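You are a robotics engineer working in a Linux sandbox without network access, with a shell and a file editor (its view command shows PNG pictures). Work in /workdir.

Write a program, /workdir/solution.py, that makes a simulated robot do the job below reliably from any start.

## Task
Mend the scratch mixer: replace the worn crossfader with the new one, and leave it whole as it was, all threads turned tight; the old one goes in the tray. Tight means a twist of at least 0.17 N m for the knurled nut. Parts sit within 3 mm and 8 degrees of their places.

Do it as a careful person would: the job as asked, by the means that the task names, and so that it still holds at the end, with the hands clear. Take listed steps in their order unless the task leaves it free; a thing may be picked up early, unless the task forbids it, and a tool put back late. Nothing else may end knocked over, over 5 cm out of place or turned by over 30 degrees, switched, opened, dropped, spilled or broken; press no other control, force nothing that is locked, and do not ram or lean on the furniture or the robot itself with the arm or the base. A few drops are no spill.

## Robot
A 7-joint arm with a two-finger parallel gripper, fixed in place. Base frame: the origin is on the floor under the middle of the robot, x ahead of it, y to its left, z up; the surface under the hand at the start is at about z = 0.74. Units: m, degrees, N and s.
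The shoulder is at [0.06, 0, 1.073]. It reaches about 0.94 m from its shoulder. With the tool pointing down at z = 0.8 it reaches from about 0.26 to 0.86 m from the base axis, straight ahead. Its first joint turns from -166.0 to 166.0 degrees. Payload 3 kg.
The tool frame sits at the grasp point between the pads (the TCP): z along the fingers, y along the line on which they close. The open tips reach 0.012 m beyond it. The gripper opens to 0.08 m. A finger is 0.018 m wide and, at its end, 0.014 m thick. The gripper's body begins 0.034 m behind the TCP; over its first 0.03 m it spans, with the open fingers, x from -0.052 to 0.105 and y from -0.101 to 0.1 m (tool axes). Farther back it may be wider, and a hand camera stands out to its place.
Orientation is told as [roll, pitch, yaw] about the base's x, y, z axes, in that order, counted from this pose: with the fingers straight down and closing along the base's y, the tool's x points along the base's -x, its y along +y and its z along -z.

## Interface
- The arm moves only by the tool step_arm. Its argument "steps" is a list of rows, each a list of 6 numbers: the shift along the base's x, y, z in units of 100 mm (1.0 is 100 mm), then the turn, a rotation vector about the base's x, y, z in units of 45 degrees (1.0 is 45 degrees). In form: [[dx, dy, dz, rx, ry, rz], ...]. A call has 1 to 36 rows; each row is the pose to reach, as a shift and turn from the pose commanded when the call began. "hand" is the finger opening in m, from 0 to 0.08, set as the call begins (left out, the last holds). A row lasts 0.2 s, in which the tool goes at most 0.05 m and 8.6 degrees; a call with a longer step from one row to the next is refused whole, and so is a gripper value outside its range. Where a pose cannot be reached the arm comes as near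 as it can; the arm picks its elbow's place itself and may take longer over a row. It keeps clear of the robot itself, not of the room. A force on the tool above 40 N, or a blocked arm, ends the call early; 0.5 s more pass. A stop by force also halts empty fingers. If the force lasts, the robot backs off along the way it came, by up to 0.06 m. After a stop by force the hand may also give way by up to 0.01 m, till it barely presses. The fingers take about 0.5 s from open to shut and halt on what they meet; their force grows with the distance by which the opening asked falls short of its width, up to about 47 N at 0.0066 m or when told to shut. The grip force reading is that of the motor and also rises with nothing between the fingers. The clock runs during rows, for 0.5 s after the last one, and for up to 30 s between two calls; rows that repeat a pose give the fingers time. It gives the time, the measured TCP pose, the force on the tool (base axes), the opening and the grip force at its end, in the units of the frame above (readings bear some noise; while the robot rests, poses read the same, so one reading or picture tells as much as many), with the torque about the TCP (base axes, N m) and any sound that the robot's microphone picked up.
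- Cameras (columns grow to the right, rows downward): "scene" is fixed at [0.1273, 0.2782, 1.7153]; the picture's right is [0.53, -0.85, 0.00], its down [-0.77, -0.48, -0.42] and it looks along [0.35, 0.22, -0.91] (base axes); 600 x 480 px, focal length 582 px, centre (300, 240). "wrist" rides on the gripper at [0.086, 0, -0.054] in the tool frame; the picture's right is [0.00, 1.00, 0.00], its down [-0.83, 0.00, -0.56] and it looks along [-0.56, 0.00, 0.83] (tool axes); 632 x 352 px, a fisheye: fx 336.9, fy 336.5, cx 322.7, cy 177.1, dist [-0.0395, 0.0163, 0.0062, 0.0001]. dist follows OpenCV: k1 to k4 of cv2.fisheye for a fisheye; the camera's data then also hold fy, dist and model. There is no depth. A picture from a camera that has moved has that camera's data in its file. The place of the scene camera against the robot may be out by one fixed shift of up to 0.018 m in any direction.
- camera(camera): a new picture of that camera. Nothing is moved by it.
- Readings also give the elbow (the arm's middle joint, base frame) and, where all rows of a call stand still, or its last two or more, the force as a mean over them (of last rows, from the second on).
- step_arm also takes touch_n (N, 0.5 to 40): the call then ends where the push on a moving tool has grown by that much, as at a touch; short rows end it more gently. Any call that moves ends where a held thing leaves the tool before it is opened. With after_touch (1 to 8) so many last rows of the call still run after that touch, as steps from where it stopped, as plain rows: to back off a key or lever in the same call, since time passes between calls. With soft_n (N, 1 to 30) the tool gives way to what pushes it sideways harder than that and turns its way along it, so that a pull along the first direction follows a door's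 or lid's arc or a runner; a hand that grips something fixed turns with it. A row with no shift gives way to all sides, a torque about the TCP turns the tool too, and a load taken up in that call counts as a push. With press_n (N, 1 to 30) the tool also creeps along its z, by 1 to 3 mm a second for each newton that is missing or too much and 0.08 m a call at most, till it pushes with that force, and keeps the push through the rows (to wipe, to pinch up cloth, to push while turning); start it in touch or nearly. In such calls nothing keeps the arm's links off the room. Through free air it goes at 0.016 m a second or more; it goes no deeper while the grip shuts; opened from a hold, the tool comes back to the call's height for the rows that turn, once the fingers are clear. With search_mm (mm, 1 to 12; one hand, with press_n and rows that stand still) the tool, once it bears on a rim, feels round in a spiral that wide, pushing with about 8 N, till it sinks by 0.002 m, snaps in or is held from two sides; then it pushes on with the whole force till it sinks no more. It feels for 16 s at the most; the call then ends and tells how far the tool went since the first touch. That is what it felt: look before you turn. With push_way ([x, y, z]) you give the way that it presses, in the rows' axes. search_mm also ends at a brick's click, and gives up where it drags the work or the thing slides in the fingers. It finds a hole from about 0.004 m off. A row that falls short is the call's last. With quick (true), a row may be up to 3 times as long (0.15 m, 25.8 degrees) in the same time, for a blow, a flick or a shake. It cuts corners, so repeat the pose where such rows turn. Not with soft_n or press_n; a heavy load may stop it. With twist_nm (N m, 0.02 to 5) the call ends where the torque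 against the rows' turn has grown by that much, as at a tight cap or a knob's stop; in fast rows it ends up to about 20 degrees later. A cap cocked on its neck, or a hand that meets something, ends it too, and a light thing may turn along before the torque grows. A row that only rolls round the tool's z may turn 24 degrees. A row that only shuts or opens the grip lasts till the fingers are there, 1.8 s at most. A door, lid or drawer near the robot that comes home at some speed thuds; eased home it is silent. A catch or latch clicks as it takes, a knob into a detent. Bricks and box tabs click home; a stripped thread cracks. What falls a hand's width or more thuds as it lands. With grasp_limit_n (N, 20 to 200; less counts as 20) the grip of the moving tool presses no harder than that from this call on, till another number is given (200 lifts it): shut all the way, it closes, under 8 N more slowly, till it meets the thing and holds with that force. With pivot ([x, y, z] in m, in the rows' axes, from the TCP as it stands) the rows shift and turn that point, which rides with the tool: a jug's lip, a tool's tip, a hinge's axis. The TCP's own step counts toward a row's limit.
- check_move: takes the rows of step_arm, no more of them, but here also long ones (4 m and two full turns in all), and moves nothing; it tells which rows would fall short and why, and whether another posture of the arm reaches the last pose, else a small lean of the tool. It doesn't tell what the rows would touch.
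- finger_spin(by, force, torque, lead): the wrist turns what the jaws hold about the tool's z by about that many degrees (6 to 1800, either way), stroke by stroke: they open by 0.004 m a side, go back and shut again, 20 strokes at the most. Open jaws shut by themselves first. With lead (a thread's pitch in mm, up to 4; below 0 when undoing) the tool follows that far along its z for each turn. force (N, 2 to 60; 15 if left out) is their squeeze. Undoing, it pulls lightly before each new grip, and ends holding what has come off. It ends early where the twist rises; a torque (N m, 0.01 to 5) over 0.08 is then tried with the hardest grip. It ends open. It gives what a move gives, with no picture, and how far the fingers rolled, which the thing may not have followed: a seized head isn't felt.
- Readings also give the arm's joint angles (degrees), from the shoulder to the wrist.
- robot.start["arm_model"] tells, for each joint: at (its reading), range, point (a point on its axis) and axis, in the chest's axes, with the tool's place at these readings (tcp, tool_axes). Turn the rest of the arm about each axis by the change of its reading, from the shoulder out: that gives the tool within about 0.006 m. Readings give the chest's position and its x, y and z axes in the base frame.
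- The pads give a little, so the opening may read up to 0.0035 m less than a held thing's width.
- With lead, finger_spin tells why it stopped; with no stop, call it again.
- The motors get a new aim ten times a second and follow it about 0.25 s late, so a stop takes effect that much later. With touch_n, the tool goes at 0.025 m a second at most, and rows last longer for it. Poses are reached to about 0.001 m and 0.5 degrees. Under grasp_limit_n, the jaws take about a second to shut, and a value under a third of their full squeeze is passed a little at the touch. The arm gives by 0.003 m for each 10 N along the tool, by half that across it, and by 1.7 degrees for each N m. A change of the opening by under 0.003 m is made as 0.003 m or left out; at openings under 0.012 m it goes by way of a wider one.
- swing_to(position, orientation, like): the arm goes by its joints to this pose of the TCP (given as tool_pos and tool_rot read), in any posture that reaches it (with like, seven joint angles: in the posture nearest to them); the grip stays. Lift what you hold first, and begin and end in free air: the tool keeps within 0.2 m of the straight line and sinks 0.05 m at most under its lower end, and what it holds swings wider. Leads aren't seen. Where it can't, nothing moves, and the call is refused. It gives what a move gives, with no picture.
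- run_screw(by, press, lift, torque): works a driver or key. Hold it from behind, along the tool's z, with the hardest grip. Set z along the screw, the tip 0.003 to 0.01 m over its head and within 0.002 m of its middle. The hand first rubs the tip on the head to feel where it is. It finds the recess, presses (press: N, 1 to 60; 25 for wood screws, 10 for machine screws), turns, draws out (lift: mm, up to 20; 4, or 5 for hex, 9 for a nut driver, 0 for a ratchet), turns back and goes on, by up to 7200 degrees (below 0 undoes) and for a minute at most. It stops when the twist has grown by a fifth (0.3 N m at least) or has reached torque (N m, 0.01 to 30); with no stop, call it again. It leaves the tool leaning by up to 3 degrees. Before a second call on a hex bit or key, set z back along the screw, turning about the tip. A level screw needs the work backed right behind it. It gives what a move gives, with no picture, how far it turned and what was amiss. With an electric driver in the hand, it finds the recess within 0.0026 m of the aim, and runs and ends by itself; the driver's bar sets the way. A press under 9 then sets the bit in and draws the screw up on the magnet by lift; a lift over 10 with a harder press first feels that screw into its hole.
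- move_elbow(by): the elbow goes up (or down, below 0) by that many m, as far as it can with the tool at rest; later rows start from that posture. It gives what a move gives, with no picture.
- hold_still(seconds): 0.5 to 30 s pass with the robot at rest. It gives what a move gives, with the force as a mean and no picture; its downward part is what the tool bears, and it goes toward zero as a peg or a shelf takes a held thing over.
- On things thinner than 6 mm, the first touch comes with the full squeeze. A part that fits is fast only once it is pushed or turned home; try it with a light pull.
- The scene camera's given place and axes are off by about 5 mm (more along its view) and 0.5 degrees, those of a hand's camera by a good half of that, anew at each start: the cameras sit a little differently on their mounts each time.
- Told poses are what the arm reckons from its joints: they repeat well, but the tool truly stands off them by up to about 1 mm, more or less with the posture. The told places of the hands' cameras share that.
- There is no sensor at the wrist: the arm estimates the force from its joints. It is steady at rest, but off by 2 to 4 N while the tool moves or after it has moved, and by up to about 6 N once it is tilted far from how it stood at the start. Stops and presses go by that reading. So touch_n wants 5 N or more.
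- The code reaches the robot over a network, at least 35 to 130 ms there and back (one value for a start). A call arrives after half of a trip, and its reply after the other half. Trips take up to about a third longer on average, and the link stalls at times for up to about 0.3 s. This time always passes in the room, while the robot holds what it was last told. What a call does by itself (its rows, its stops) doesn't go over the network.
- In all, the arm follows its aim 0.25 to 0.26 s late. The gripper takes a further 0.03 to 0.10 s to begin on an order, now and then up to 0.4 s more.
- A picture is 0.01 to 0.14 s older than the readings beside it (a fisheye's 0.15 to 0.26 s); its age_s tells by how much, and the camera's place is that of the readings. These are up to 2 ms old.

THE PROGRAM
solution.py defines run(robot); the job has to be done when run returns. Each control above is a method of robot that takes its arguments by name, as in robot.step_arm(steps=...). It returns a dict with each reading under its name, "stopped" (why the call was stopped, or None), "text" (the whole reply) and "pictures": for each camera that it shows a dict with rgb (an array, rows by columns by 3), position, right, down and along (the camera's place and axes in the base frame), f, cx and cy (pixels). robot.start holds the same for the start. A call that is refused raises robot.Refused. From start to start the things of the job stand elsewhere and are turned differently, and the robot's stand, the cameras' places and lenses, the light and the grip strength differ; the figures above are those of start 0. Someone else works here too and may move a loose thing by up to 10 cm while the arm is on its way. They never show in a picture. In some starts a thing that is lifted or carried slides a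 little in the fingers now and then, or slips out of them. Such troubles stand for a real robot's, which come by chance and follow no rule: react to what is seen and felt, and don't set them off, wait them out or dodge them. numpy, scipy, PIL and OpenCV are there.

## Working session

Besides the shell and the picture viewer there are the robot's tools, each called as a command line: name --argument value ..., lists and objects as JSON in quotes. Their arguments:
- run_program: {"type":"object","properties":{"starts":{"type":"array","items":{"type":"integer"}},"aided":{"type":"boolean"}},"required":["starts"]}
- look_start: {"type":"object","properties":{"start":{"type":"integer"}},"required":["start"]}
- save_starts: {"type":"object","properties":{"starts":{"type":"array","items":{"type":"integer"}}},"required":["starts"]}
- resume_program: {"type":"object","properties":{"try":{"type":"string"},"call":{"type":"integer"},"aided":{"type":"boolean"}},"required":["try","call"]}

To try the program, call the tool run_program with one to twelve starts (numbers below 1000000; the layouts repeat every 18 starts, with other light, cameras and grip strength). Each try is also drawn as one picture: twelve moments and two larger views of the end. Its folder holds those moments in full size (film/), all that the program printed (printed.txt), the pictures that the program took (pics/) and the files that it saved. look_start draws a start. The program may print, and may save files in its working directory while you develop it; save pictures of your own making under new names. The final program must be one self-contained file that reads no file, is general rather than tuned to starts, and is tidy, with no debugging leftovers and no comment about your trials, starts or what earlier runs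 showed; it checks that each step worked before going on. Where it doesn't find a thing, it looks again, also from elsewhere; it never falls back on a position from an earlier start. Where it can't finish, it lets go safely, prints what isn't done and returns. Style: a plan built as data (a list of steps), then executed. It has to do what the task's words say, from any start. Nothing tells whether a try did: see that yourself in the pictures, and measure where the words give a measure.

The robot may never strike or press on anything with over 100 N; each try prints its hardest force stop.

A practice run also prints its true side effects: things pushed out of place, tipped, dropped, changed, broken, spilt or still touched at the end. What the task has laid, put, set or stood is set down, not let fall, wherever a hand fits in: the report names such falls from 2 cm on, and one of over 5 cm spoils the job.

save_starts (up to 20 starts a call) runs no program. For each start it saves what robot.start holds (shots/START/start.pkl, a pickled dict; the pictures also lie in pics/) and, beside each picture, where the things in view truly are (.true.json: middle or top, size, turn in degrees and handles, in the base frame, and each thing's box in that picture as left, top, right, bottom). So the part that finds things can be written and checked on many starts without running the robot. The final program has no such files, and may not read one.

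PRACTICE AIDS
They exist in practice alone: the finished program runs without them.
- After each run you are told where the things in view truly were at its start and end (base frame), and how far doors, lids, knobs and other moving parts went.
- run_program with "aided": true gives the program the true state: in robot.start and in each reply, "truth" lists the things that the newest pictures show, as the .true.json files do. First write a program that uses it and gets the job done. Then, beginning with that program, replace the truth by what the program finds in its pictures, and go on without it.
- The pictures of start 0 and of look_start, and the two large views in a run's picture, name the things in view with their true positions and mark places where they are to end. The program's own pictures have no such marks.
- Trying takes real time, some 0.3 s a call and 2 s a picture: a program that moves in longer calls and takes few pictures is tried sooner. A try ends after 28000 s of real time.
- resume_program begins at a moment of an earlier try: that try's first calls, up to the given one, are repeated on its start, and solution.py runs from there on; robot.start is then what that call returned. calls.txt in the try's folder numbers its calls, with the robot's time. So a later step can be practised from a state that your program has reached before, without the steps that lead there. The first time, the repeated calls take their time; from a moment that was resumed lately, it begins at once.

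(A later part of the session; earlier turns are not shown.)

run_program --starts '[64,65,66,67,68,69,70,71,72,73,74,75]' --aided true

```text
start 64: the program ran to its end; ended at 683 s after 366 calls; force stops 0; side effects: none; picture: runs/038_start64/film.png
truly, at the start (base frame, m): scratch mixer middle [0.73, -0.121, 0.781], turned -134.0 degrees; fader cover middle [0.674, -0.068, 0.804], turned -134.0 degrees; fader cap middle [0.674, -0.068, 0.824], turned -134.0 degrees; new crossfader middle [0.636, -0.324, 0.751], turned 162.0 degrees; knurled nut middle [0.71, -0.031, 0.82], turned -134.0 degrees; knurled nut middle [0.639, -0.105, 0.82], turned -134.0 degrees; worn crossfader middle [0.674, -0.068, 0.805], turned -134.0 degrees; scrap tray top [0.82, 0.048, 0.744], turned -128.0 degrees; spare part holder middle [0.562, -0.194, 0.747], turned -135.0 degrees; scratch mixer channel two fader middle [0.723, -0.17, 0.801], slid to 0.036 (shut 0.0, open 0.045); scratch mixer channel one fader middle [0.778, -0.112, 0.801], slid to 0.036 (shut 0.0, open 0.045); tray middle [0.82, 0.048, 0.752], turned -128.0 degrees
truly, at the end (base frame, m): scratch mixer middle [0.728, -0.12, 0.781], turned -134.0 degrees; fader cover middle [0.674, -0.067, 0.804], turned -134.0 degrees; fader cap middle [0.674, -0.067, 0.824], turned -134.0 degrees; new crossfader middle [0.674, -0.067, 0.805], turned -134.0 degrees; knurled nut middle [0.709, -0.03, 0.82], turned 150.0 degrees; knurled nut middle [0.638, -0.103, 0.82], turned -160.0 degrees; worn crossfader middle [0.821, 0.049, 0.764], turned -180.0 degrees; scrap tray top [0.82, 0.048, 0.744], turned -128.0 degrees; spare part holder middle [0.562, -0.194, 0.747], turned -135.0 degrees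; speaker driver middle [0.371, -0.315, 0.748], turned -135.0 degrees
truly, parts that move: scratch mixer channel two fader slides from 0 (shut) to 45 (open) mm: 36 at the start, 36 to 36 on the way, 36 at the end; scratch mixer channel one fader slides from 0 (shut) to 45 (open) mm: 36 at the start, 36 to 36 on the way, 36 at the end; scratch mixer channel one gain knob turns from -140 (shut) to 140 (open) degrees: 0 at the start, 0 to 0 on the way, -0 at the end; scratch mixer channel two gain knob turns from -140 (shut) to 140 (open) degrees: 0 at the start, 0 to 0 on the way, -0 at the end
Done: the new fader is in, the mixer is whole and the worn fader is in the tray.
t=683 calls=366 cpu=36

start 65: the program ran to its end; ended at 691 s after 366 calls; force stops 0; side effects: none; picture: runs/038_start65/film.png
truly, at the start (base frame, m): scratch mixer middle [0.594, 0.395, 0.781], turned -97.0 degrees; fader cover middle [0.519, 0.405, 0.804], turned -97.0 degrees; fader cap middle [0.519, 0.405, 0.824], turned -97.0 degrees; new crossfader middle [0.724, 0.216, 0.751], turned 178.0 degrees; knurled nut middle [0.526, 0.456, 0.82], turned -97.0 degrees; knurled nut middle [0.512, 0.355, 0.82], turned -97.0 degrees; worn crossfader middle [0.519, 0.405, 0.805], turned -97.0 degrees; scrap tray top [0.618, 0.605, 0.744], turned -99.0 degrees
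truly, at the end (base frame, m): scratch mixer middle [0.588, 0.392, 0.781], turned -97.0 degrees; fader cover middle [0.513, 0.401, 0.804], turned -97.0 degrees; fader cap middle [0.513, 0.401, 0.823], turned -97.0 degrees; new crossfader middle [0.513, 0.401, 0.805], turned -97.0 degrees; knurled nut middle [0.519, 0.452, 0.82], turned -146.0 degrees; knurled nut middle [0.507, 0.35, 0.82], turned -132.0 degrees; worn crossfader middle [0.616, 0.599, 0.764], turned -59.0 degrees; scrap tray top [0.619, 0.606, 0.744], turned -99.0 degrees; scratch mixer channel two fader middle [0.613, 0.349, 0.801], slid to 0.036 (shut 0.0, open 0.045)
truly, parts that move: scratch mixer channel two fader slides from 0 (shut) to 45 (open) mm: 36 at the start, 36 to 36 on the way, 36 at the end; scratch mixer channel one fader slides from 0 (shut) to 45 (open) mm: 36 at the start, 36 to 36 on the way, 36 at the end; scratch mixer channel two gain knob turns from -140 (shut) to 140 (open) degrees: 0 at the start, 0 to 0 on the way, -0 at the end; scratch mixer channel one gain knob turns from -140 (shut) to 140 (open) degrees: 0 at the start, 0 to 0 on the way, -0 at the end
Done: the new fader is in, the mixer is whole and the worn fader is in the tray.
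t=691 calls=366 cpu=37

start 66: the program ran to its end; ended at 674 s after 366 calls; force stops 0; side effects: none; picture: runs/038_start66/film.png
truly, at the start (base frame, m): scratch mixer middle [0.474, 0.456, 0.781], turned -76.0 degrees; fader cover middle [0.4, 0.438, 0.804], turned -76.0 degrees; fader cap middle [0.4, 0.438, 0.824], turned -76.0 degrees; new crossfader middle [0.393, 0.242, 0.751], turned -145.0 degrees; knurled nut middle [0.388, 0.488, 0.82], turned -76.0 degrees; knurled nut middle [0.412, 0.388, 0.82], turned -76.0 degrees; worn crossfader middle [0.4, 0.438, 0.805], turned -76.0 degrees; scrap tray top [0.502, 0.661, 0.744], turned -88.0 degrees
truly, at the end (base frame, m): scratch mixer middle [0.473, 0.457, 0.781], turned -77.0 degrees; fader cover middle [0.398, 0.44, 0.804], turned -77.0 degrees; fader cap middle [0.399, 0.44, 0.824], turned -77.0 degrees; new crossfader middle [0.398, 0.44, 0.805], turned -77.0 degrees; knurled nut middle [0.387, 0.489, 0.82], turned -132.0 degrees; knurled nut middle [0.41, 0.39, 0.82], turned -61.0 degrees; worn crossfader middle [0.503, 0.644, 0.764], turned -120.0 degrees; scrap tray top [0.502, 0.662, 0.744], turned -88.0 degrees; scratch mixer channel two fader middle [0.51, 0.424, 0.801], slid to 0.036 (shut 0.0, open 0.045); spare part holder middle [0.485, 0.26, 0.747], turned -90.0 degrees; scratch mixer channel one fader middle [0.492, 0.502, 0.801], slid to 0.036 (shut 0.0, open 0.045); scratch mixer channel two gain knob middle [0.567, 0.413, 0.803], turned to -0.0 degrees (shut -140.0, open 140.0)
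truly, parts that move: scratch mixer channel one fader slides from 0 (shut) to 45 (open) mm: 36 at the start, 36 to 36 on the way, 36 at the end; scratch mixer channel two fader slides from 0 (shut) to 45 (open) mm: 36 at the start, 36 to 36 on the way, 36 at the end; scratch mixer channel one gain knob turns from -140 (shut) to 140 (open) degrees: 0 at the start, 0 to 0 on the way, -0 at the end; scratch mixer channel two gain knob turns from -140 (shut) to 140 (open) degrees: 0 at the start, 0 to 0 on the way, -0 at the end
Done: the new fader is in, the mixer is whole and the worn fader is in the tray.
t=674 calls=366 cpu=38

start 67: the program ran to its end; ended at 690 s after 366 calls; force stops 0; side effects: none; picture: runs/038_start67/film.png
truly, at the start (base frame, m): scratch mixer middle [0.676, 0.358, 0.781], turned -84.0 degrees; fader cover middle [0.6, 0.35, 0.804], turned -84.0 degrees; fader cap middle [0.6, 0.35, 0.824], turned -84.0 degrees; new crossfader middle [0.68, 0.113, 0.751], turned 26.0 degrees; knurled nut middle [0.595, 0.401, 0.82], turned -84.0 degrees; knurled nut middle [0.605, 0.3, 0.82], turned -84.0 degrees; worn crossfader middle [0.6, 0.35, 0.805], turned -84.0 degrees; scrap tray top [0.64, 0.564, 0.744], turned -86.0 degrees
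truly, at the end (base frame, m): scratch mixer middle [0.671, 0.359, 0.781], turned -85.0 degrees; fader cover middle [0.595, 0.352, 0.804], turned -85.0 degrees; fader cap middle [0.596, 0.352, 0.823], turned -85.0 degrees; new crossfader middle [0.596, 0.352, 0.805], turned -85.0 degrees; knurled nut middle [0.591, 0.403, 0.82], turned -136.0 degrees; knurled nut middle [0.6, 0.301, 0.82], turned -115.0 degrees; worn crossfader middle [0.625, 0.57, 0.755], turned -134.0 degrees; scrap tray top [0.641, 0.564, 0.744], turned -86.0 degrees
truly, parts that move: scratch mixer channel one fader slides from 0 (shut) to 45 (open) mm: 36 at the start, 36 to 36 on the way, 36 at the end; scratch mixer channel two fader slides from 0 (shut) to 45 (open) mm: 36 at the start, 36 to 36 on the way, 36 at the end; scratch mixer channel one gain knob turns from -140 (shut) to 140 (open) degrees: 0 at the start, 0 to 0 on the way, -0 at the end; scratch mixer channel two gain knob turns from -140 (shut) to 140 (open) degrees: 0 at the start, 0 to 0 on the way, -0 at the end
Done: the new fader is in, the mixer is whole and the worn fader is in the tray.
t=690 calls=366 cpu=35

start 68: the program ran to its end; ended at 692 s after 388 calls; force stops 0; side effects: none; picture: runs/038_start68/film.png
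truly, at the start (base frame, m): scratch mixer middle [0.631, 0.406, 0.781], turned -82.0 degrees; fader cover middle [0.556, 0.396, 0.804], turned -82.0 degrees; fader cap middle [0.556, 0.396, 0.824], turned -82.0 degrees; new crossfader middle [0.635, 0.124, 0.751], turned 91.0 degrees; knurled nut middle [0.549, 0.446, 0.82], turned -82.0 degrees; knurled nut middle [0.563, 0.345, 0.82], turned -82.0 degrees; worn crossfader middle [0.556, 0.396, 0.805], turned -82.0 degrees; scrap tray top [0.548, 0.631, 0.744], turned -94.0 degrees; spare part holder middle [0.585, 0.21, 0.747], turned -90.0 degrees; scratch mixer channel two fader middle [0.666, 0.371, 0.801], slid to 0.036 (shut 0.0, open 0.045); scratch mixer channel one fader middle [0.655, 0.45, 0.801], slid to 0.036 (shut 0.0, open 0.045); scratch mixer channel two gain knob middle [0.721, 0.354, 0.803], turned to 0.0 degrees (shut -140.0, open 140.0); speaker driver middle [0.535, -0.01, 0.748], turned -90.0 degrees; scratch mixer channel one gain knob middle [0.703, 0.481, 0.803], turned to 0.0 degrees (shut -140.0, open 140.0)
truly, at the end (base frame, m): scratch mixer middle [0.629, 0.402, 0.781], turned -81.0 degrees; fader cover middle [0.555, 0.389, 0.804], turned -80.0 degrees; fader cap middle [0.554, 0.39, 0.823], turned -80.0 degrees; new crossfader middle [0.554, 0.389, 0.805], turned -81.0 degrees; knurled nut middle [0.546, 0.44, 0.82], turned -130.0 degrees; knurled nut middle [0.563, 0.339, 0.82], turned -94.0 degrees; worn crossfader middle [0.54, 0.611, 0.759], turned -61.0 degrees; scrap tray top [0.548, 0.632, 0.744], turned -94.0 degrees; spare part holder middle [0.585, 0.21, 0.747], turned -90.0 degrees
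truly, parts that move: scratch mixer channel two fader slides from 0 (shut) to 45 (open) mm: 36 at the start, 36 to 36 on the way, 36 at the end; scratch mixer channel one fader slides from 0 (shut) to 45 (open) mm: 36 at the start, 36 to 36 on the way, 36 at the end; scratch mixer channel two gain knob turns from -140 (shut) to 140 (open) degrees: 0 at the start, 0 to 0 on the way, -0 at the end; scratch mixer channel one gain knob turns from -140 (shut) to 140 (open) degrees: 0 at the start, 0 to 0 on the way, -0 at the end
Done: the new fader is in, the mixer is whole and the worn fader is in the tray.
t=692 calls=388 cpu=41

start 69: the program ran to its end; ended at 562 s after 363 calls; force stops 0; side effects: none; picture: runs/038_start69/film.png
truly, at the start (base frame, m): scratch mixer middle [0.613, 0.358, 0.781], turned -102.0 degrees; fader cover middle [0.538, 0.374, 0.804], turned -102.0 degrees; fader cap middle [0.538, 0.374, 0.824], turned -102.0 degrees; new crossfader middle [0.619, 0.056, 0.751], turned -115.0 degrees; knurled nut middle [0.549, 0.424, 0.82], turned -102.0 degrees; knurled nut middle [0.527, 0.325, 0.82], turned -102.0 degrees; worn crossfader middle [0.538, 0.374, 0.805], turned -102.0 degrees; scrap tray top [0.671, 0.56, 0.744], turned -93.0 degrees; scratch mixer channel two fader middle [0.633, 0.313, 0.801], slid to 0.036 (shut 0.0, open 0.045); scratch mixer channel two gain knob middle [0.679, 0.278, 0.803], turned to 0.0 degrees (shut -140.0, open 140.0); scratch mixer channel one fader middle [0.65, 0.391, 0.801], slid to 0.036 (shut 0.0, open 0.045); spare part holder middle [0.635, 0.16, 0.747], turned -90.0 degrees; scratch mixer channel one gain knob middle [0.706, 0.403, 0.803], turned to 0.0 degrees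 (shut -140.0, open 140.0); speaker driver middle [0.585, -0.06, 0.748], turned -90.0 degrees
truly, at the end (base frame, m): scratch mixer middle [0.612, 0.358, 0.781], turned -102.0 degrees; fader cover middle [0.538, 0.039, 0.749], turned -170.0 degrees; fader cap middle [0.539, 0.159, 0.749], turned -45.0 degrees; new crossfader middle [0.538, 0.374, 0.805], turned -102.0 degrees; knurled nut middle [0.639, 0.038, 0.748], turned -160.0 degrees; knurled nut middle [0.521, 0.097, 0.748], turned -128.0 degrees; worn crossfader middle [0.674, 0.551, 0.764], turned 44.0 degrees; scrap tray top [0.671, 0.56, 0.744], turned -93.0 degrees; end cap middle [0.514, -0.38, 0.76], turned -90.0 degrees
truly, parts that move: scratch mixer channel two fader slides from 0 (shut) to 45 (open) mm: 36 at the start, 36 to 36 on the way, 36 at the end; scratch mixer channel two gain knob turns from -140 (shut) to 140 (open) degrees: 0 at the start, 0 to 0 on the way, -0 at the end; scratch mixer channel one fader slides from 0 (shut) to 45 (open) mm: 36 at the start, 36 to 36 on the way, 36 at the end; scratch mixer channel one gain knob turns from -140 (shut) to 140 (open) degrees: 0 at the start, 0 to 0 on the way, -0 at the end
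untwist 20 [73.1, -13.5, -80.1, 117.6, -14.8, 65.5, -130.4]
stand the new fader up: the new fader slipped out of the fingers
put the cover back: the cover is no longer where it was
put the cover back: the fingers met something on their way to the cover
put the cover back: the fingers met something on their way to the cover
put the cover back: the cover is not to be found
put the cover back: the fingers met something on their way to the cover
put the cover back: the fingers met something on their way to the cover
put the cover back: the cover is not to be found
put the cover back: the fingers met something on their way to the cover
put the cover back: the fingers met something on their way to the cover
put the cover back: the cover is not to be found
Not done: put the cover back; do the left nut up tight; do the right nut up tight; push the cap on; take the hand away
t=562 calls=363 cpu=47

start 70: the program ran to its end; ended at 682 s after 373 calls; force stops 0; side effects: none; picture: runs/038_start70/film.png
truly, at the start (base frame, m): scratch mixer middle [0.531, 0.298, 0.781], turned -89.0 degrees; fader cover middle [0.455, 0.298, 0.804], turned -89.0 degrees; fader cap middle [0.455, 0.298, 0.824], turned -89.0 degrees; new crossfader middle [0.49, 0.023, 0.751], turned 180.0 degrees; knurled nut middle [0.455, 0.348, 0.82], turned -89.0 degrees; knurled nut middle [0.456, 0.247, 0.82], turned -89.0 degrees; worn crossfader middle [0.455, 0.298, 0.805], turned -89.0 degrees; scrap tray top [0.48, 0.522, 0.744], turned -90.0 degrees
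truly, at the end (base frame, m): scratch mixer middle [0.526, 0.297, 0.781], turned -90.0 degrees; fader cover middle [0.45, 0.297, 0.804], turned -90.0 degrees; fader cap middle [0.45, 0.297, 0.824], turned -90.0 degrees; new crossfader middle [0.45, 0.297, 0.805], turned -90.0 degrees; knurled nut middle [0.45, 0.348, 0.82], turned -165.0 degrees; knurled nut middle [0.45, 0.246, 0.82], turned -158.0 degrees; worn crossfader middle [0.485, 0.509, 0.759], turned -136.0 degrees; scrap tray top [0.48, 0.522, 0.744], turned -90.0 degrees; scratch mixer channel two fader middle [0.556, 0.257, 0.801], slid to 0.036 (shut 0.0, open 0.045); scratch mixer channel one fader middle [0.555, 0.337, 0.801], slid to 0.036 (shut 0.0, open 0.045); scratch mixer channel two gain knob middle [0.608, 0.233, 0.803], turned to -0.0 degrees (shut -140.0, open 140.0); scratch mixer channel one gain knob middle [0.608, 0.361, 0.803], turned to -0.0 degrees (shut -140.0, open 140.0); spare part holder middle [0.585, 0.11, 0.747], turned -90.0 degrees
truly, parts that move: scratch mixer channel two fader slides from 0 (shut) to 45 (open) mm: 36 at the start, 36 to 36 on the way, 36 at the end; scratch mixer channel one fader slides from 0 (shut) to 45 (open) mm: 36 at the start, 36 to 36 on the way, 36 at the end; scratch mixer channel two gain knob turns from -140 (shut) to 140 (open) degrees: 0 at the start, 0 to 0 on the way, -0 at the end; scratch mixer channel one gain knob turns from -140 (shut) to 140 (open) degrees: 0 at the start, 0 to 0 on the way, -0 at the end
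put the cover back: the cover is no longer where it was
Done: the new fader is in, the mixer is whole and the worn fader is in the tray.
t=682 calls=373 cpu=36

start 71: the program ran to its end; ended at 698 s after 377 calls; force stops 0; side effects: none; picture: runs/038_start71/film.png
truly, at the start (base frame, m): scratch mixer middle [0.491, 0.415, 0.781], turned -101.0 degrees; fader cover middle [0.416, 0.429, 0.804], turned -101.0 degrees; fader cap middle [0.416, 0.429, 0.824], turned -101.0 degrees; new crossfader middle [0.602, 0.229, 0.751], turned 63.0 degrees; knurled nut middle [0.426, 0.479, 0.82], turned -101.0 degrees; knurled nut middle [0.407, 0.379, 0.82], turned -101.0 degrees; worn crossfader middle [0.416, 0.429, 0.805], turned -101.0 degrees; scrap tray top [0.483, 0.625, 0.744], turned -102.0 degrees; scratch mixer channel two fader middle [0.513, 0.371, 0.801], slid to 0.036 (shut 0.0, open 0.045); scratch mixer channel two gain knob middle [0.56, 0.337, 0.803], turned to 0.0 degrees (shut -140.0, open 140.0); scratch mixer channel one fader middle [0.527, 0.449, 0.801], slid to 0.036 (shut 0.0, open 0.045); scratch mixer channel one gain knob middle [0.583, 0.463, 0.803], turned to 0.0 degrees (shut -140.0, open 140.0); spare part holder middle [0.535, 0.21, 0.747], turned -90.0 degrees
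truly, at the end (base frame, m): scratch mixer middle [0.488, 0.414, 0.781], turned -100.0 degrees; fader cover middle [0.414, 0.428, 0.804], turned -100.0 degrees; fader cap middle [0.414, 0.428, 0.823], turned -101.0 degrees; new crossfader middle [0.414, 0.428, 0.805], turned -100.0 degrees; knurled nut middle [0.423, 0.478, 0.82], turned 177.0 degrees; knurled nut middle [0.404, 0.378, 0.82], turned -157.0 degrees; worn crossfader middle [0.48, 0.608, 0.764], turned 45.0 degrees; scrap tray top [0.483, 0.625, 0.744], turned -102.0 degrees; scratch mixer channel two fader middle [0.51, 0.369, 0.801], slid to 0.036 (shut 0.0, open 0.045); scratch mixer channel two gain knob middle [0.558, 0.336, 0.803], turned to -0.0 degrees (shut -140.0, open 140.0); scratch mixer channel one fader middle [0.525, 0.448, 0.801], slid to 0.036 (shut 0.0, open 0.045); spare part holder middle [0.535, 0.21, 0.747], turned -90.0 degrees
truly, parts that move: scratch mixer channel two fader slides from 0 (shut) to 45 (open) mm: 36 at the start, 36 to 36 on the way, 36 at the end; scratch mixer channel two gain knob turns from -140 (shut) to 140 (open) degrees: 0 at the start, 0 to 0 on the way, -0 at the end; scratch mixer channel one fader slides from 0 (shut) to 45 (open) mm: 36 at the start, 36 to 36 on the way, 36 at the end; scratch mixer channel one gain knob turns from -140 (shut) to 140 (open) degrees: 0 at the start, 0 to 0 on the way, -0 at the end
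Done: the new fader is in, the mixer is whole and the worn fader is in the tray.
t=698 calls=377 cpu=49

start 72: the program ran to its end; ended at 750 s after 396 calls; force stops 0; side effects: none; picture: runs/038_start72/film.png
truly, at the start (base frame, m): scratch mixer middle [0.443, 0.406, 0.781], turned -101.0 degrees; fader cover middle [0.369, 0.42, 0.804], turned -101.0 degrees; fader cap middle [0.369, 0.42, 0.824], turned -101.0 degrees; new crossfader middle [0.658, 0.228, 0.751], turned 13.0 degrees; knurled nut middle [0.378, 0.47, 0.82], turned -101.0 degrees; knurled nut middle [0.359, 0.37, 0.82], turned -101.0 degrees; worn crossfader middle [0.369, 0.42, 0.805], turned -101.0 degrees; scrap tray top [0.471, 0.618, 0.744], turned -100.0 degrees; scratch mixer channel two fader middle [0.465, 0.361, 0.801], slid to 0.036 (shut 0.0, open 0.045); scratch mixer channel one fader middle [0.48, 0.44, 0.801], slid to 0.036 (shut 0.0, open 0.045); scratch mixer channel two gain knob middle [0.512, 0.328, 0.803], turned to 0.0 degrees (shut -140.0, open 140.0); scratch mixer channel one gain knob middle [0.536, 0.454, 0.803], turned to 0.0 degrees (shut -140.0, open 140.0); tray middle [0.471, 0.618, 0.752], turned -100.0 degrees; spare part holder middle [0.485, 0.21, 0.747], turned -90.0 degrees
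truly, at the end (base frame, m): scratch mixer middle [0.44, 0.405, 0.781], turned -100.0 degrees; fader cover middle [0.364, 0.417, 0.804], turned -100.0 degrees; fader cap middle [0.365, 0.418, 0.824], turned -99.0 degrees; new crossfader middle [0.365, 0.418, 0.805], turned -100.0 degrees; knurled nut middle [0.373, 0.468, 0.82], turned 173.0 degrees; knurled nut middle [0.356, 0.368, 0.82], turned -151.0 degrees; worn crossfader middle [0.463, 0.596, 0.759], turned -60.0 degrees; scrap tray top [0.472, 0.619, 0.744], turned -100.0 degrees; scratch mixer channel two fader middle [0.462, 0.36, 0.801], slid to 0.036 (shut 0.0, open 0.045); scratch mixer channel two gain knob middle [0.51, 0.328, 0.803], turned to 0.0 degrees (shut -140.0, open 140.0); scratch mixer channel one fader middle [0.476, 0.439, 0.801], slid to 0.036 (shut 0.0, open 0.045); spare part holder middle [0.485, 0.21, 0.747], turned -90.0 degrees; scratch mixer channel one gain knob middle [0.531, 0.454, 0.803], turned to 0.0 degrees (shut -140.0, open 140.0)
truly, parts that move: scratch mixer channel two fader slides from 0 (shut) to 45 (open) mm: 36 at the start, 36 to 36 on the way, 36 at the end; scratch mixer channel one fader slides from 0 (shut) to 45 (open) mm: 36 at the start, 36 to 36 on the way, 36 at the end; scratch mixer channel two gain knob turns from -140 (shut) to 140 (open) degrees: 0 at the start, 0 to 0 on the way, 0 at the end; scratch mixer channel one gain knob turns from -140 (shut) to 140 (open) degrees: 0 at the start, 0 to 0 on the way, 0 at the end
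Done: the new fader is in, the mixer is whole and the worn fader is in the tray.
t=749 calls=396 cpu=73

start 73: the program ran to its end; ended at 682 s after 370 calls; force stops 1, the hardest at 40 N; side effects: none; picture: runs/038_start73/film.png
truly, at the start (base frame, m): scratch mixer middle [0.652, 0.472, 0.781], turned -85.0 degrees; fader cover middle [0.576, 0.466, 0.804], turned -85.0 degrees; fader cap middle [0.576, 0.466, 0.824], turned -85.0 degrees; new crossfader middle [0.725, 0.285, 0.751], turned -24.0 degrees; knurled nut middle [0.572, 0.517, 0.82], turned -85.0 degrees; knurled nut middle [0.581, 0.415, 0.82], turned -85.0 degrees; worn crossfader middle [0.576, 0.466, 0.805], turned -85.0 degrees; scrap tray top [0.52, 0.67, 0.744], turned -83.0 degrees; speaker driver middle [0.535, 0.04, 0.748], turned -90.0 degrees; felt ring middle [0.535, -0.04, 0.749], turned -90.0 degrees; grille cap middle [0.63, 0.04, 0.75], turned -90.0 degrees; ear cup middle [0.655, -0.091, 0.753], turned -90.0 degrees; ear pad middle [0.725, 0.035, 0.749], turned -90.0 degrees; spare part holder middle [0.585, 0.26, 0.747], turned -90.0 degrees; foam grip middle [0.52, -0.28, 0.76], turned -177.0 degrees; handle stem middle [0.576, -0.278, 0.757], turned -25.0 degrees
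truly, at the end (base frame, m): scratch mixer middle [0.651, 0.472, 0.781], turned -86.0 degrees; fader cover middle [0.576, 0.466, 0.804], turned -86.0 degrees; fader cap middle [0.575, 0.467, 0.824], turned -86.0 degrees; new crossfader middle [0.575, 0.467, 0.805], turned -86.0 degrees; knurled nut middle [0.571, 0.517, 0.82], turned -158.0 degrees; knurled nut middle [0.579, 0.416, 0.82], turned -132.0 degrees; worn crossfader middle [0.522, 0.662, 0.764], turned -120.0 degrees; scrap tray top [0.52, 0.67, 0.744], turned -83.0 degrees; spare part holder middle [0.585, 0.26, 0.747], turned -90.0 degrees
truly, parts that move: scratch mixer channel two fader slides from 0 (shut) to 45 (open) mm: 36 at the start, 36 to 36 on the way, 36 at the end; scratch mixer channel one fader slides from 0 (shut) to 45 (open) mm: 36 at the start, 36 to 36 on the way, 36 at the end; scratch mixer channel two gain knob turns from -140 (shut) to 140 (open) degrees: 0 at the start, 0 to 0 on the way, -0 at the end; scratch mixer channel one gain knob turns from -140 (shut) to 140 (open) degrees: 0 at the start, 0 to 0 on the way, -0 at the end
Done: the new fader is in, the mixer is whole and the worn fader is in the tray.
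t=682 calls=370 cpu=33

start 74: the program ran to its end; ended at 673 s after 368 calls; force stops 0; side effects: none; picture: runs/038_start74/film.png
truly, at the start (base frame, m): scratch mixer middle [0.687, 0.442, 0.781], turned -96.0 degrees; fader cover middle [0.612, 0.451, 0.804], turned -96.0 degrees; fader cap middle [0.612, 0.451, 0.824], turned -96.0 degrees; new crossfader middle [0.465, 0.373, 0.751], turned 172.0 degrees; knurled nut middle [0.617, 0.501, 0.82], turned -96.0 degrees; knurled nut middle [0.606, 0.4, 0.82], turned -96.0 degrees; worn crossfader middle [0.612, 0.451, 0.805], turned -96.0 degrees; scrap tray top [0.578, 0.636, 0.744], turned -96.0 degrees
truly, at the end (base frame, m): scratch mixer middle [0.687, 0.44, 0.781], turned -95.0 degrees; fader cover middle [0.612, 0.446, 0.804], turned -95.0 degrees; fader cap middle [0.612, 0.447, 0.823], turned -95.0 degrees; new crossfader middle [0.612, 0.447, 0.805], turned -95.0 degrees; knurled nut middle [0.616, 0.497, 0.82], turned -152.0 degrees; knurled nut middle [0.607, 0.396, 0.82], turned -150.0 degrees; worn crossfader middle [0.594, 0.613, 0.755], turned -134.0 degrees; scrap tray top [0.578, 0.637, 0.744], turned -96.0 degrees; spare part holder middle [0.585, 0.26, 0.747], turned -90.0 degrees; speaker driver middle [0.535, 0.04, 0.748], turned -90.0 degrees
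truly, parts that move: scratch mixer channel two fader slides from 0 (shut) to 45 (open) mm: 36 at the start, 36 to 36 on the way, 36 at the end; scratch mixer channel one fader slides from 0 (shut) to 45 (open) mm: 36 at the start, 36 to 36 on the way, 36 at the end; scratch mixer channel two gain knob turns from -140 (shut) to 140 (open) degrees: 0 at the start, 0 to 0 on the way, 0 at the end; scratch mixer channel one gain knob turns from -140 (shut) to 140 (open) degrees: 0 at the start, 0 to 0 on the way, 0 at the end
Done: the new fader is in, the mixer is whole and the worn fader is in the tray.
t=673 calls=368 cpu=35

start 75: the program ran to its end; ended at 684 s after 373 calls; force stops 0; side effects: none; picture: runs/038_start75/film.png
truly, at the start (base frame, m): scratch mixer middle [0.68, 0.472, 0.781], turned -88.0 degrees; fader cover middle [0.604, 0.47, 0.804], turned -88.0 degrees; fader cap middle [0.604, 0.47, 0.824], turned -88.0 degrees; new crossfader middle [0.472, 0.348, 0.751], turned -81.0 degrees; knurled nut middle [0.602, 0.52, 0.82], turned -88.0 degrees; knurled nut middle [0.605, 0.419, 0.82], turned -88.0 degrees; worn crossfader middle [0.604, 0.47, 0.805], turned -88.0 degrees; scrap tray top [0.542, 0.658, 0.744], turned -88.0 degrees; tray middle [0.542, 0.658, 0.752], turned -88.0 degrees; spare part holder middle [0.585, 0.26, 0.747], turned -90.0 degrees; scratch mixer channel two fader middle [0.71, 0.433, 0.801], slid to 0.036 (shut 0.0, open 0.045); scratch mixer channel one fader middle [0.708, 0.513, 0.801], slid to 0.036 (shut 0.0, open 0.045)
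truly, at the end (base frame, m): scratch mixer middle [0.678, 0.473, 0.781], turned -89.0 degrees; fader cover middle [0.602, 0.472, 0.804], turned -89.0 degrees; fader cap middle [0.602, 0.471, 0.824], turned -89.0 degrees; new crossfader middle [0.602, 0.471, 0.805], turned -89.0 degrees; knurled nut middle [0.601, 0.522, 0.82], turned -143.0 degrees; knurled nut middle [0.603, 0.42, 0.82], turned -113.0 degrees; worn crossfader middle [0.56, 0.634, 0.755], turned -134.0 degrees; scrap tray top [0.542, 0.658, 0.744], turned -88.0 degrees; spare part holder middle [0.585, 0.26, 0.747], turned -90.0 degrees
truly, parts that move: scratch mixer channel two fader slides from 0 (shut) to 45 (open) mm: 36 at the start, 36 to 36 on the way, 36 at the end; scratch mixer channel one fader slides from 0 (shut) to 45 (open) mm: 36 at the start, 36 to 36 on the way, 36 at the end; scratch mixer channel two gain knob turns from -140 (shut) to 140 (open) degrees: 0 at the start, 0 to 0 on the way, -0 at the end; scratch mixer channel one gain knob turns from -140 (shut) to 140 (open) degrees: 0 at the start, 0 to 0 on the way, -0 at the end
put the cover back: the cover does not go onto its seat
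Done: the new fader is in, the mixer is whole and the worn fader is in the tray.
t=684 calls=373 cpu=33
```

```bash
cd /workdir && cat src/d_bench.py src/e_arm.py src/f_parts.py
```

```text
# ------------------------------------------------------------------ room on the table

BUMP = 4.0  # the cost of a pose in which the hand would meet something


def underside(opening):
    """Points on the lower side of the fingers, the palm and the camera, in the tool frame."""
    points = [(x, side * (500 * opening + out + thick), z)
              for side in (-1, 1) for x in (-9, 0, 9) for thick in (0, 7, 14)
              for out, z in ((0, 12), (8, -8), (18, -24))]
    points += [(x, y, z) for y in np.linspace(-101, 101, 15)
               for x, z in ((-51, -44), (-34, -38), (-17, -34), (0, -34), (17, -34), (34, -38))]
    points += [(x, y, z) for y in np.linspace(-45, 45, 7)
               for x, z in ((50, -39), (66, -39), (82, -39), (94, -48), (105, -58))]
    return np.array(points) / 1000


WRIST = np.array([0.0, 0.0, -0.207])
UNDER_WRIST = np.vstack([np.c_[circle(width, sides=sides), np.full(sides, -0.085)]
                         for width, sides in ((0.08, 6), (0.16, 12), (0.24, 18))])


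def carried(poses, points):
    """For each pose, where these points of its frame are."""
    return points @ poses[:, :3, :3].transpose(0, 2, 1) + poses[:, None, :3, 3]


def hand_points(tools, opening):
    """For each tool pose, the low points of the hand and the wrist."""
    return np.concatenate([carried(tools, underside(opening)),
                           carried(tools, WRIST[None]) + UNDER_WRIST], axis=1)


class Bench:
    """The heights of what stands on the table, carved out of pictures from several sides."""

    CELL = 0.005
    SPAN = 0.75
    LEVELS = (0.0, 0.015, 0.03, 0.045, 0.06, 0.09, 0.13, 0.3)

    def __init__(self, views, centre):
        self.corner = np.asarray(centre)[:2] - self.SPAN
        count = int(2 * self.SPAN / self.CELL)
        places = self.corner + self.CELL * np.moveaxis(np.indices((count, count)), 0, -1)
        open_air = []
        for level in self.LEVELS[:-1]:
            points = np.dstack([places, np.full((count, count), TABLE_Z + level)])
            fringe = np.ones((1, 1) if level else (7, 7))
            seen = [view.sample(cv2.erode(view.match("table"), fringe), view.project(points), 0.0)
                    for view in views]
            open_air.append(np.max(seen, 0) > 0.7)
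        self.heights = np.array(self.LEVELS)[np.argmax(open_air + [np.ones_like(open_air[0])], 0)]
        for index in (1, 2):
            filled = ndimage.binary_opening(~open_air[index], iterations=2)
            self.heights = np.maximum(self.heights, filled * self.LEVELS[index])
        patches, _ = ndimage.label(ndimage.binary_opening(open_air[0], iterations=2))
        top = places[patches == 1 + np.bincount(patches[patches > 0] - 1, minlength=1).argmax()]
        self.table = self.patch(top)
        self.heights[self.patch(np.vstack([top, circle(0.3)])) & ~self.table] = 0

    def cells(self, points):
        cells = np.round((np.asarray(points)[..., :2] - self.corner) / self.CELL)
        return np.int32(np.clip(cells, 0, len(self.heights) - 1))

    def patch(self, points):
        """The cells within the convex outline of the points."""
        mask = np.zeros(self.heights.shape, np.uint8)
        if len(points):
            cv2.fillConvexPoly(mask, cv2.convexHull(self.cells(points)[:, ::-1].copy()), 1)
        return mask > 0

    def places(self):
        """A grid of places on the table, and how far each is from its edge."""
        cells = np.argwhere(self.table[::4, ::4]) * 4
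        margins = self.CELL * ndimage.distance_transform_edt(self.table)
        return self.corner + self.CELL * cells, margins[tuple(cells.T)]

    def block(self, points):
        self.heights = np.maximum(self.heights, 0.03 * self.patch(points))

    def forget(self, shape):
        """Take a thing out of the map, to be put in from its drawing wherever it is."""
        self.heights[ndimage.binary_dilation(self.patch(shape.corners), iterations=3)] = 0

    def heights_of(self, shape):
        return np.max([self.patch(corners) * (corners[:, 2].max() - TABLE_Z)
                       for corners in shape.solids()], 0)

    def crowding(self, points, mixer, things):
        """For each row of points, how much they are in or close to something."""
        rows, columns = np.moveaxis(self.cells(points), -1, 0)
        delicate = self.heights_of(mixer)
        everything = np.max([self.heights, delicate, *map(self.heights_of, things)], 0)

        def depths(heights, margin):
            near = ndimage.maximum_filter(heights, 2 * margin + 1)[rows, columns]
            return np.clip(TABLE_Z + near + 0.004 - points[..., 2], 0, 0.015) * (near > 0)

        inland = ndimage.binary_erosion(self.table, iterations=4)[rows, columns]
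        bumps = sum(weight * (inland & (depths(heights, 1) > 0.004)).any(-1)
                    for heights, weight in ((everything, 1), (delicate, 2)))
        return BUMP * bumps + sum(weight * depths(everything, margin).sum(-1)
                                  for margin, weight in ((0, 30), (2, 5), (5, 1)))


# ------------------------------------------------------------------ moving

DOWN = turn(y=180)
MIDDLE_YAW = 45  # the middle of the last joint's range, counted from the outward direction
TWISTED = 70  # how far the upper arm may wind before the arm's posture is set anew
CRUISE_Z, SWING_Z = TABLE_Z + 0.125, TABLE_Z + 0.3
TOUCH = 7


class Setback(Exception):
    """Something did not work out; the step may work when it is begun afresh."""


def tool_at(place, yaw, lean=0.0):
    """A tool pose. A lean above 0 turns the camera upward, one below 0 toward the table."""
    return shift(*place) @ turn(z=yaw) @ DOWN @ turn(y=lean)


def wind_of(tool):
    """How far the last joint is from the middle of its range."""
    return wrap(bearing(tool[..., :3, 1]) - 90 - bearing(place_of(tool)) - MIDDLE_YAW)


def yaw_of(tool):
    """The tool's yaw as the last joint reaches it, not wrapped."""
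    return bearing(place_of(tool)) + MIDDLE_YAW + wind_of(tool)


def path(start, goal, step, swing):
    """Poses from start to goal, about step and swing apart, bending round the robot's base."""
    first, change = yaw_of(start), yaw_of(goal) - yaw_of(start)
    tilted = turn(z=-first) @ start
    tilt = turn_between(tilted, turn(z=-first - change) @ goal)
    way = place_of(goal) - place_of(start)
    count = max(np.linalg.norm(way) / step, (abs(change) + np.linalg.norm(tilt)) / swing)
    nearest, poses = min(0.38, radius_of(place_of(start)), radius_of(place_of(goal))), []
    for part in np.linspace(0, 1, int(count) + 2)[1:]:
        pose = turn(z=first + part * change) @ turn(*(part * tilt)) @ tilted
        pose[:3, 3] = place_of(start) + part * way
        pose[:2, 3] *= max(1.0, nearest / radius_of(place_of(pose)))
        poses.append(pose)
    return poses


def rows_for(start, poses):
    rows, before = [], np.zeros(3)
    for pose in poses:
        rotation = turn_between(start, pose)
        if np.linalg.norm(rotation - before) > 180:
            rotation -= 360 * unit(rotation)
        rows.append(np.r_[10 * (place_of(pose) - place_of(start)), rotation / 45].tolist())
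        before = rotation
    return rows


class Arm:
    """The robot's controls in terms of tool poses.

    The aim is the pose last commanded; shunned are poses that have proved useless.
    """

    def __init__(self, robot):
        self.robot = robot
        self.shoulder = np.add(robot.start["chest position"], robot.start["arm_model"]["point"][1])
        self.load, self.shunned = None, []
        self.note(robot.start)

    def note(self, reply, aim=None):
        """Take in the readings, and notice if the load has gone."""
        roll, pitch, yaw = reply["tool_rot"]
        self.pose = shift(*reply["tool_pos"]) @ turn(z=yaw) @ turn(y=pitch) @ turn(x=roll) @ DOWN
        self.gap, self.text = reply["finger_gap"], reply["text"]
        self.reading = reply
        arrived = not reply["stopped"] and "out of reach" not in self.text
        self.aim = aim if arrived and aim is not None else self.pose
        if self.load and self.gap < self.load.grip.width - 0.004:
            raise Setback(f"the {self.unload().name} slipped out of the fingers")
        return arrived

    def unload(self):
        part, self.load = self.load, None
        part.pose = self.pose @ part.hold
        return part

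    def follow(self, poses, **options):
        """Go through the poses; tells whether nothing cut the move short."""
        for first in range(0, len(poses), 36):
            batch = poses[first:first + 36]
            reply = self.robot.step_arm(steps=rows_for(self.aim, batch), **options)
            if not self.note(reply, batch[-1]):
                return False
        return True

    def route(self, goal, step, swing):
        """The way to a pose over everything low, with a halt at each corner."""
        stops = [self.aim, at_least(self.aim, CRUISE_Z), at_least(goal, CRUISE_Z), goal]
        if apart(place_of(self.aim), place_of(goal)) < 0.015 \
                and np.linalg.norm(turn_between(self.aim, goal)) < 15:
            stops = [self.aim, goal]
        poses = []
        for start, end in zip(stops, stops[1:]):
            if not np.allclose(start, end):
                poses += path(start, end, step, swing) + [end]
        return poses or [goal]

    def strain(self, tools):
        """For each tool pose, a cost for being near the joints' ends or like a shunned pose."""
        places, wrists = place_of(tools), carried(tools, WRIST[None])[:, 0]
        outward = (tools[:, :2, 2] * unit(places[:, :2])).sum(1)
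        bend = 80 * (radius_of(wrists) - 0.31) - np.degrees(np.arcsin(outward))
        wind = abs(wind_of(tools))
        excesses = [40 * (np.linalg.norm(wrists - self.shoulder, axis=1) - 0.77),
                    12 * (0.45 - radius_of(wrists)), -bend / 12, (wind - 135) / 30]
        shunned = sum((apart(places, place_of(pose)) < 0.03)
                      & ((tools[:, :3, :3] * pose[:3, :3]).sum((1, 2)) > 2.8)
                      for pose in self.shunned)
        return np.maximum(excesses, 0).sum(0) + 0.5 * outward ** 2 + wind / 2000 + 2 * shunned

    def can_reach(self, goal):
        rows = rows_for(self.aim, self.route(goal, 0.15, 40))
        return "fall short" not in self.robot.check_move(steps=rows)["text"]

    def elbow_is_out(self):
        sideways = heading(bearing(apply(self.pose, WRIST) - self.shoulder) + 90)
        return abs((self.reading["elbow"] - self.shoulder) @ sideways) > 0.12

    def twisted(self):
        """Near the upright the upper arm can wind itself round, till a joint is at its end."""
        first, _, third, *_ = self.reading["joint angles"]
        return max(abs(first - bearing(place_of(self.pose))), abs(third)) > TWISTED

    def untwist(self):
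        """Swing the arm into its plain posture, well above the table."""
        ahead = bearing(place_of(self.pose))
        self.rise(max(SWING_Z - self.aim[2, 3], 0.005))
        self.follow(path(self.aim, tool_at(0.6 * heading(ahead) + SWING_Z * UP, ahead + MIDDLE_YAW),
                         0.03, 8))
        if self.pose[2, 3] > SWING_Z - 0.05:
            with contextlib.suppress(self.robot.Refused):
                self.note(self.robot.swing_to(
                    position=self.reading["tool_pos"], orientation=self.reading["tool_rot"],
                    like=[ahead, 10, 0, 115, 0, 55, -MIDDLE_YAW]))

    def head_for(self, goal, **options):
        step, swing = (0.03, 12) if self.load else (0.055, 18)
        arrived = self.follow(self.route(goal, step, swing), quick=True, **options)
        if self.reading["stopped"]:
            self.shunned.append(goal)
            raise Setback("the arm was stopped on its way")
        return arrived

    def travel(self, goal, **options):
        """Go to a pose in free air, and end there with the elbow up."""
        arrived = self.head_for(goal, **options)
        if self.elbow_is_out():
            self.note(self.robot.move_elbow(by=0.3))
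            arrived = self.head_for(goal)
        if self.twisted() and (not arrived or angle_between(goal[:3, 2], -UP) < 10):
            self.untwist()
            arrived = self.head_for(goal)
        if not arrived:
            self.shunned.append(goal)
            raise Setback("the arm did not get where it was sent")
        error = np.r_[place_of(self.pose) - place_of(goal), turn_between(goal, self.pose)]
        self.aim = nudged(goal, error / 2)

    def feel(self, goal, touch=TOUCH):
        """Go straight and slowly to a pose; tells whether something was met on the way."""
        start = self.aim
        if self.follow(path(start, goal, 0.003, 5), touch_n=touch):
            return False
        if "out of reach" in self.text:
            self.shunned.append(goal)
        elif "on the row's line" in self.text:
            way = unit(place_of(goal) - place_of(start))
            self.aim = shift(*way * (way @ (place_of(self.pose) - place_of(start)))) @ start
        return True

    def rise(self, by):
        goal = raised(self.aim, by)
        return self.follow(path(self.aim, goal, 0.015, 5) + [goal])

    def press(self, force, **options):
        rows = rows_for(self.aim, [self.aim] * 5)
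        self.note(self.robot.step_arm(steps=rows, press_n=force, push_way=[0, 0, -1], **options))

    def fingers(self, opening, force=200):
        self.follow([self.aim], hand=opening, grasp_limit_n=force)

    def roll(self, wind, opening, rise=0.0):
        """Set the fingers, then roll the tool to a wind."""
        goal = raised(spun(self.aim, wind - wind_of(self.aim)), rise)
        poses = [self.aim] + path(self.aim, goal, 0.01, 23.5)
        self.follow(poses, hand=opening, grasp_limit_n=200, quick=True)

    def takes_twist(self, torque):
        """Turn what is between the fingers slowly clockwise; tells whether it resists so much."""
        self.fingers(0)
        return not self.follow(path(self.aim, spun(self.aim, -45), 0.01, 3), twist_nm=torque)

    def picture(self, camera):
        return self.robot.camera(camera=camera)["pictures"][camera]


# ------------------------------------------------------------------ the things of the job

UPRIGHT, LEANING, ON_SIDE, ON_TOP = np.eye(4), turn(x=47), turn(x=90), turn(x=180)
ON_BROAD_SIDE = ON_SIDE @ turn(z=90)
HALF_TURN, FULL_TURN = range(0, 180, 20), range(0, 360, 20)

# A grip: the tool's pose in the part's frame, the part's width, the opening before, the force,
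# the tilt in which the part is put down with it, and a cost that ranks it among the others.
Grip = namedtuple("Grip", "frame width opening force down cost")
# A rest: a tilt, the turns in which it looks unlike, the grips from above that move the part,
# and the leaning grip that tips it toward standing upright.
Rest = namedtuple("Rest", "tilt yaws grips tipping")
# A fit: the part's pose on the mixer, how far above that it first meets it, and its push.
Fit = namedtuple("Fit", "seat entry push")


def grip_on(down, y, z, yaw, width, lean=0, force=25):
    """A grip, given in millimetres from the origin of the part as it is put down."""
    frame = inverse(down) @ tool_at((0, y / 1000, z / 1000), yaw, lean)
    return Grip(frame, width / 1000, min(width + 21, 80) / 1000, force, down, 0.003 * width)


def laid_over(grip):
    """A grip from above with the hand leaning aside, for a part that lies close to a wall."""
    frame = grip.frame @ shift(0.002, 0, 0.003) @ turn(y=-30) @ shift(z=-0.006)
    return grip._replace(frame=frame, cost=grip.cost + 2 * BUMP)


def both_ways(down, y, z, yaw, width):
    return [grip_on(down, y, z, yaw + half, width) for half in (0, 180)]


def fader_rests():
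    tipping = grip_on(UPRIGHT, 6, 11, -90, 73.5, lean=-38)
    across = [grip._replace(opening=0.04) for grip in both_ways(ON_SIDE, -7, 15, 0, 13.5)]
    return [Rest(UPRIGHT, HALF_TURN, [grip_on(UPRIGHT, 0, 14, 180, 21.5, force=45)], None),
            Rest(LEANING, FULL_TURN, both_ways(LEANING, -5, 9, 90, 73.5), tipping),
            Rest(ON_SIDE, FULL_TURN, across + both_ways(ON_SIDE, -7, 8, 90, 73.5), tipping)]


def nut_rests():
    return [Rest(UPRIGHT, [0], [grip_on(UPRIGHT, 0, 16, 180, 24)], None),
            Rest(LEANING, FULL_TURN, both_ways(LEANING, -7, 11, 90, 24),
                 grip_on(UPRIGHT, 0, 16, -90, 24, lean=-15)),
            Rest(ON_SIDE, FULL_TURN, both_ways(ON_SIDE, -10, 3, 90, 24),
                 grip_on(UPRIGHT, 6.5, 17.5, -90, 24, lean=-34)),
            Rest(ON_TOP, [0], both_ways(ON_TOP, 0, 0, 90, 24),
                 grip_on(ON_SIDE, 3.5, 5.5, -90, 24, lean=-34))]


def cap_rests():
    return [Rest(UPRIGHT, HALF_TURN, [grip_on(UPRIGHT, 0, 14, 90, 14.7, force=35)], None),
            Rest(ON_SIDE, FULL_TURN, both_ways(ON_SIDE, -6, 5, 90, 14.7),
                 grip_on(UPRIGHT, 6.5, 17.5, -90, 14.7, lean=-34)),
            Rest(ON_BROAD_SIDE, FULL_TURN, both_ways(ON_BROAD_SIDE, -8, 7, 90, 23.5),
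                 grip_on(turn(z=90), 11, 17.5, -90, 23.5, lean=-34))]


class Part:
    """A thing, the ways in which it can rest (upright first), and what is known of it.

    It is seated on the mixer, or held (hold is its pose in the tool frame), or loose at pose.
    A close look has to score more than sure to count as a sight of it. Misses are the places
    where the hand has reached for it in vain.
    """

    def __init__(self, name, shape, colour, rests, fit=None, seated=True, sure=0.53):
        self.name, self.shape, self.colour, self.rests = name, shape, colour, rests
        self.fit, self.seated, self.sure = fit, seated, sure
        self.top_grip = rests[0].grips[0] if fit else None
        self.pose = self.hold = self.grip = None
        self.misses = []

    def placed(self):
        return self.shape.at(self.pose)

    def is_nut(self):
        return self.name.endswith("nut")

    def may_be_at(self, pose):
        """After two misses, whatever is seen at a place is taken for something else."""
        return sum(apart(place_of(pose), place) < 0.015 for place in self.misses) < 2

    def rest_like(self, pose):
        return max(self.rests, key=lambda rest: rest.tilt[2, :3] @ pose[2, :3])

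    def upright(self):
        return self.pose[2, 2] > 0.9

    def held_well(self):
        """Tells whether it sits in the fingers as it has to for going onto the mixer."""
        slide = self.hold @ self.top_grip.frame
        return (self.grip is self.top_grip and np.linalg.norm(place_of(slide)) < 0.006
                and angle_between(slide[:3, 2], UP) < 8)


def make_parts():
    fader_fit = Fit(shift(z=MIXER_TOP), 0.010, 26)
    parts = [
        Part("cap", draw_cap(), "grey", cap_rests(), Fit(shift(z=0.075), 0.010, 15)),
        Part("cover", draw_cover(), "red",
             [Rest(UPRIGHT, HALF_TURN, [grip_on(UPRIGHT, 0, 15, 180, 39.5)], None)],
             Fit(shift(z=MIXER_TOP), 0.028, 8)),
        Part("worn fader", draw_fader("rust", "any"), "rust", fader_rests(), fader_fit, sure=0.42),
        Part("new fader", draw_fader("steel", "board"), "grey", fader_rests(), fader_fit,
             seated=False),
        Part("tray", draw_tray(), "yellow", [Rest(UPRIGHT, HALF_TURN, [], None)],
             seated=False, sure=0.35),
    ]
    parts += [Part(f"{side} nut", draw_nut(), "grey", nut_rests(),
                   Fit(shift(x, 0, COVER_TOP), 0.010, 6))
              for side, x in (("left", -0.051), ("right", 0.051))]
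    return {part.name: part for part in parts}
```

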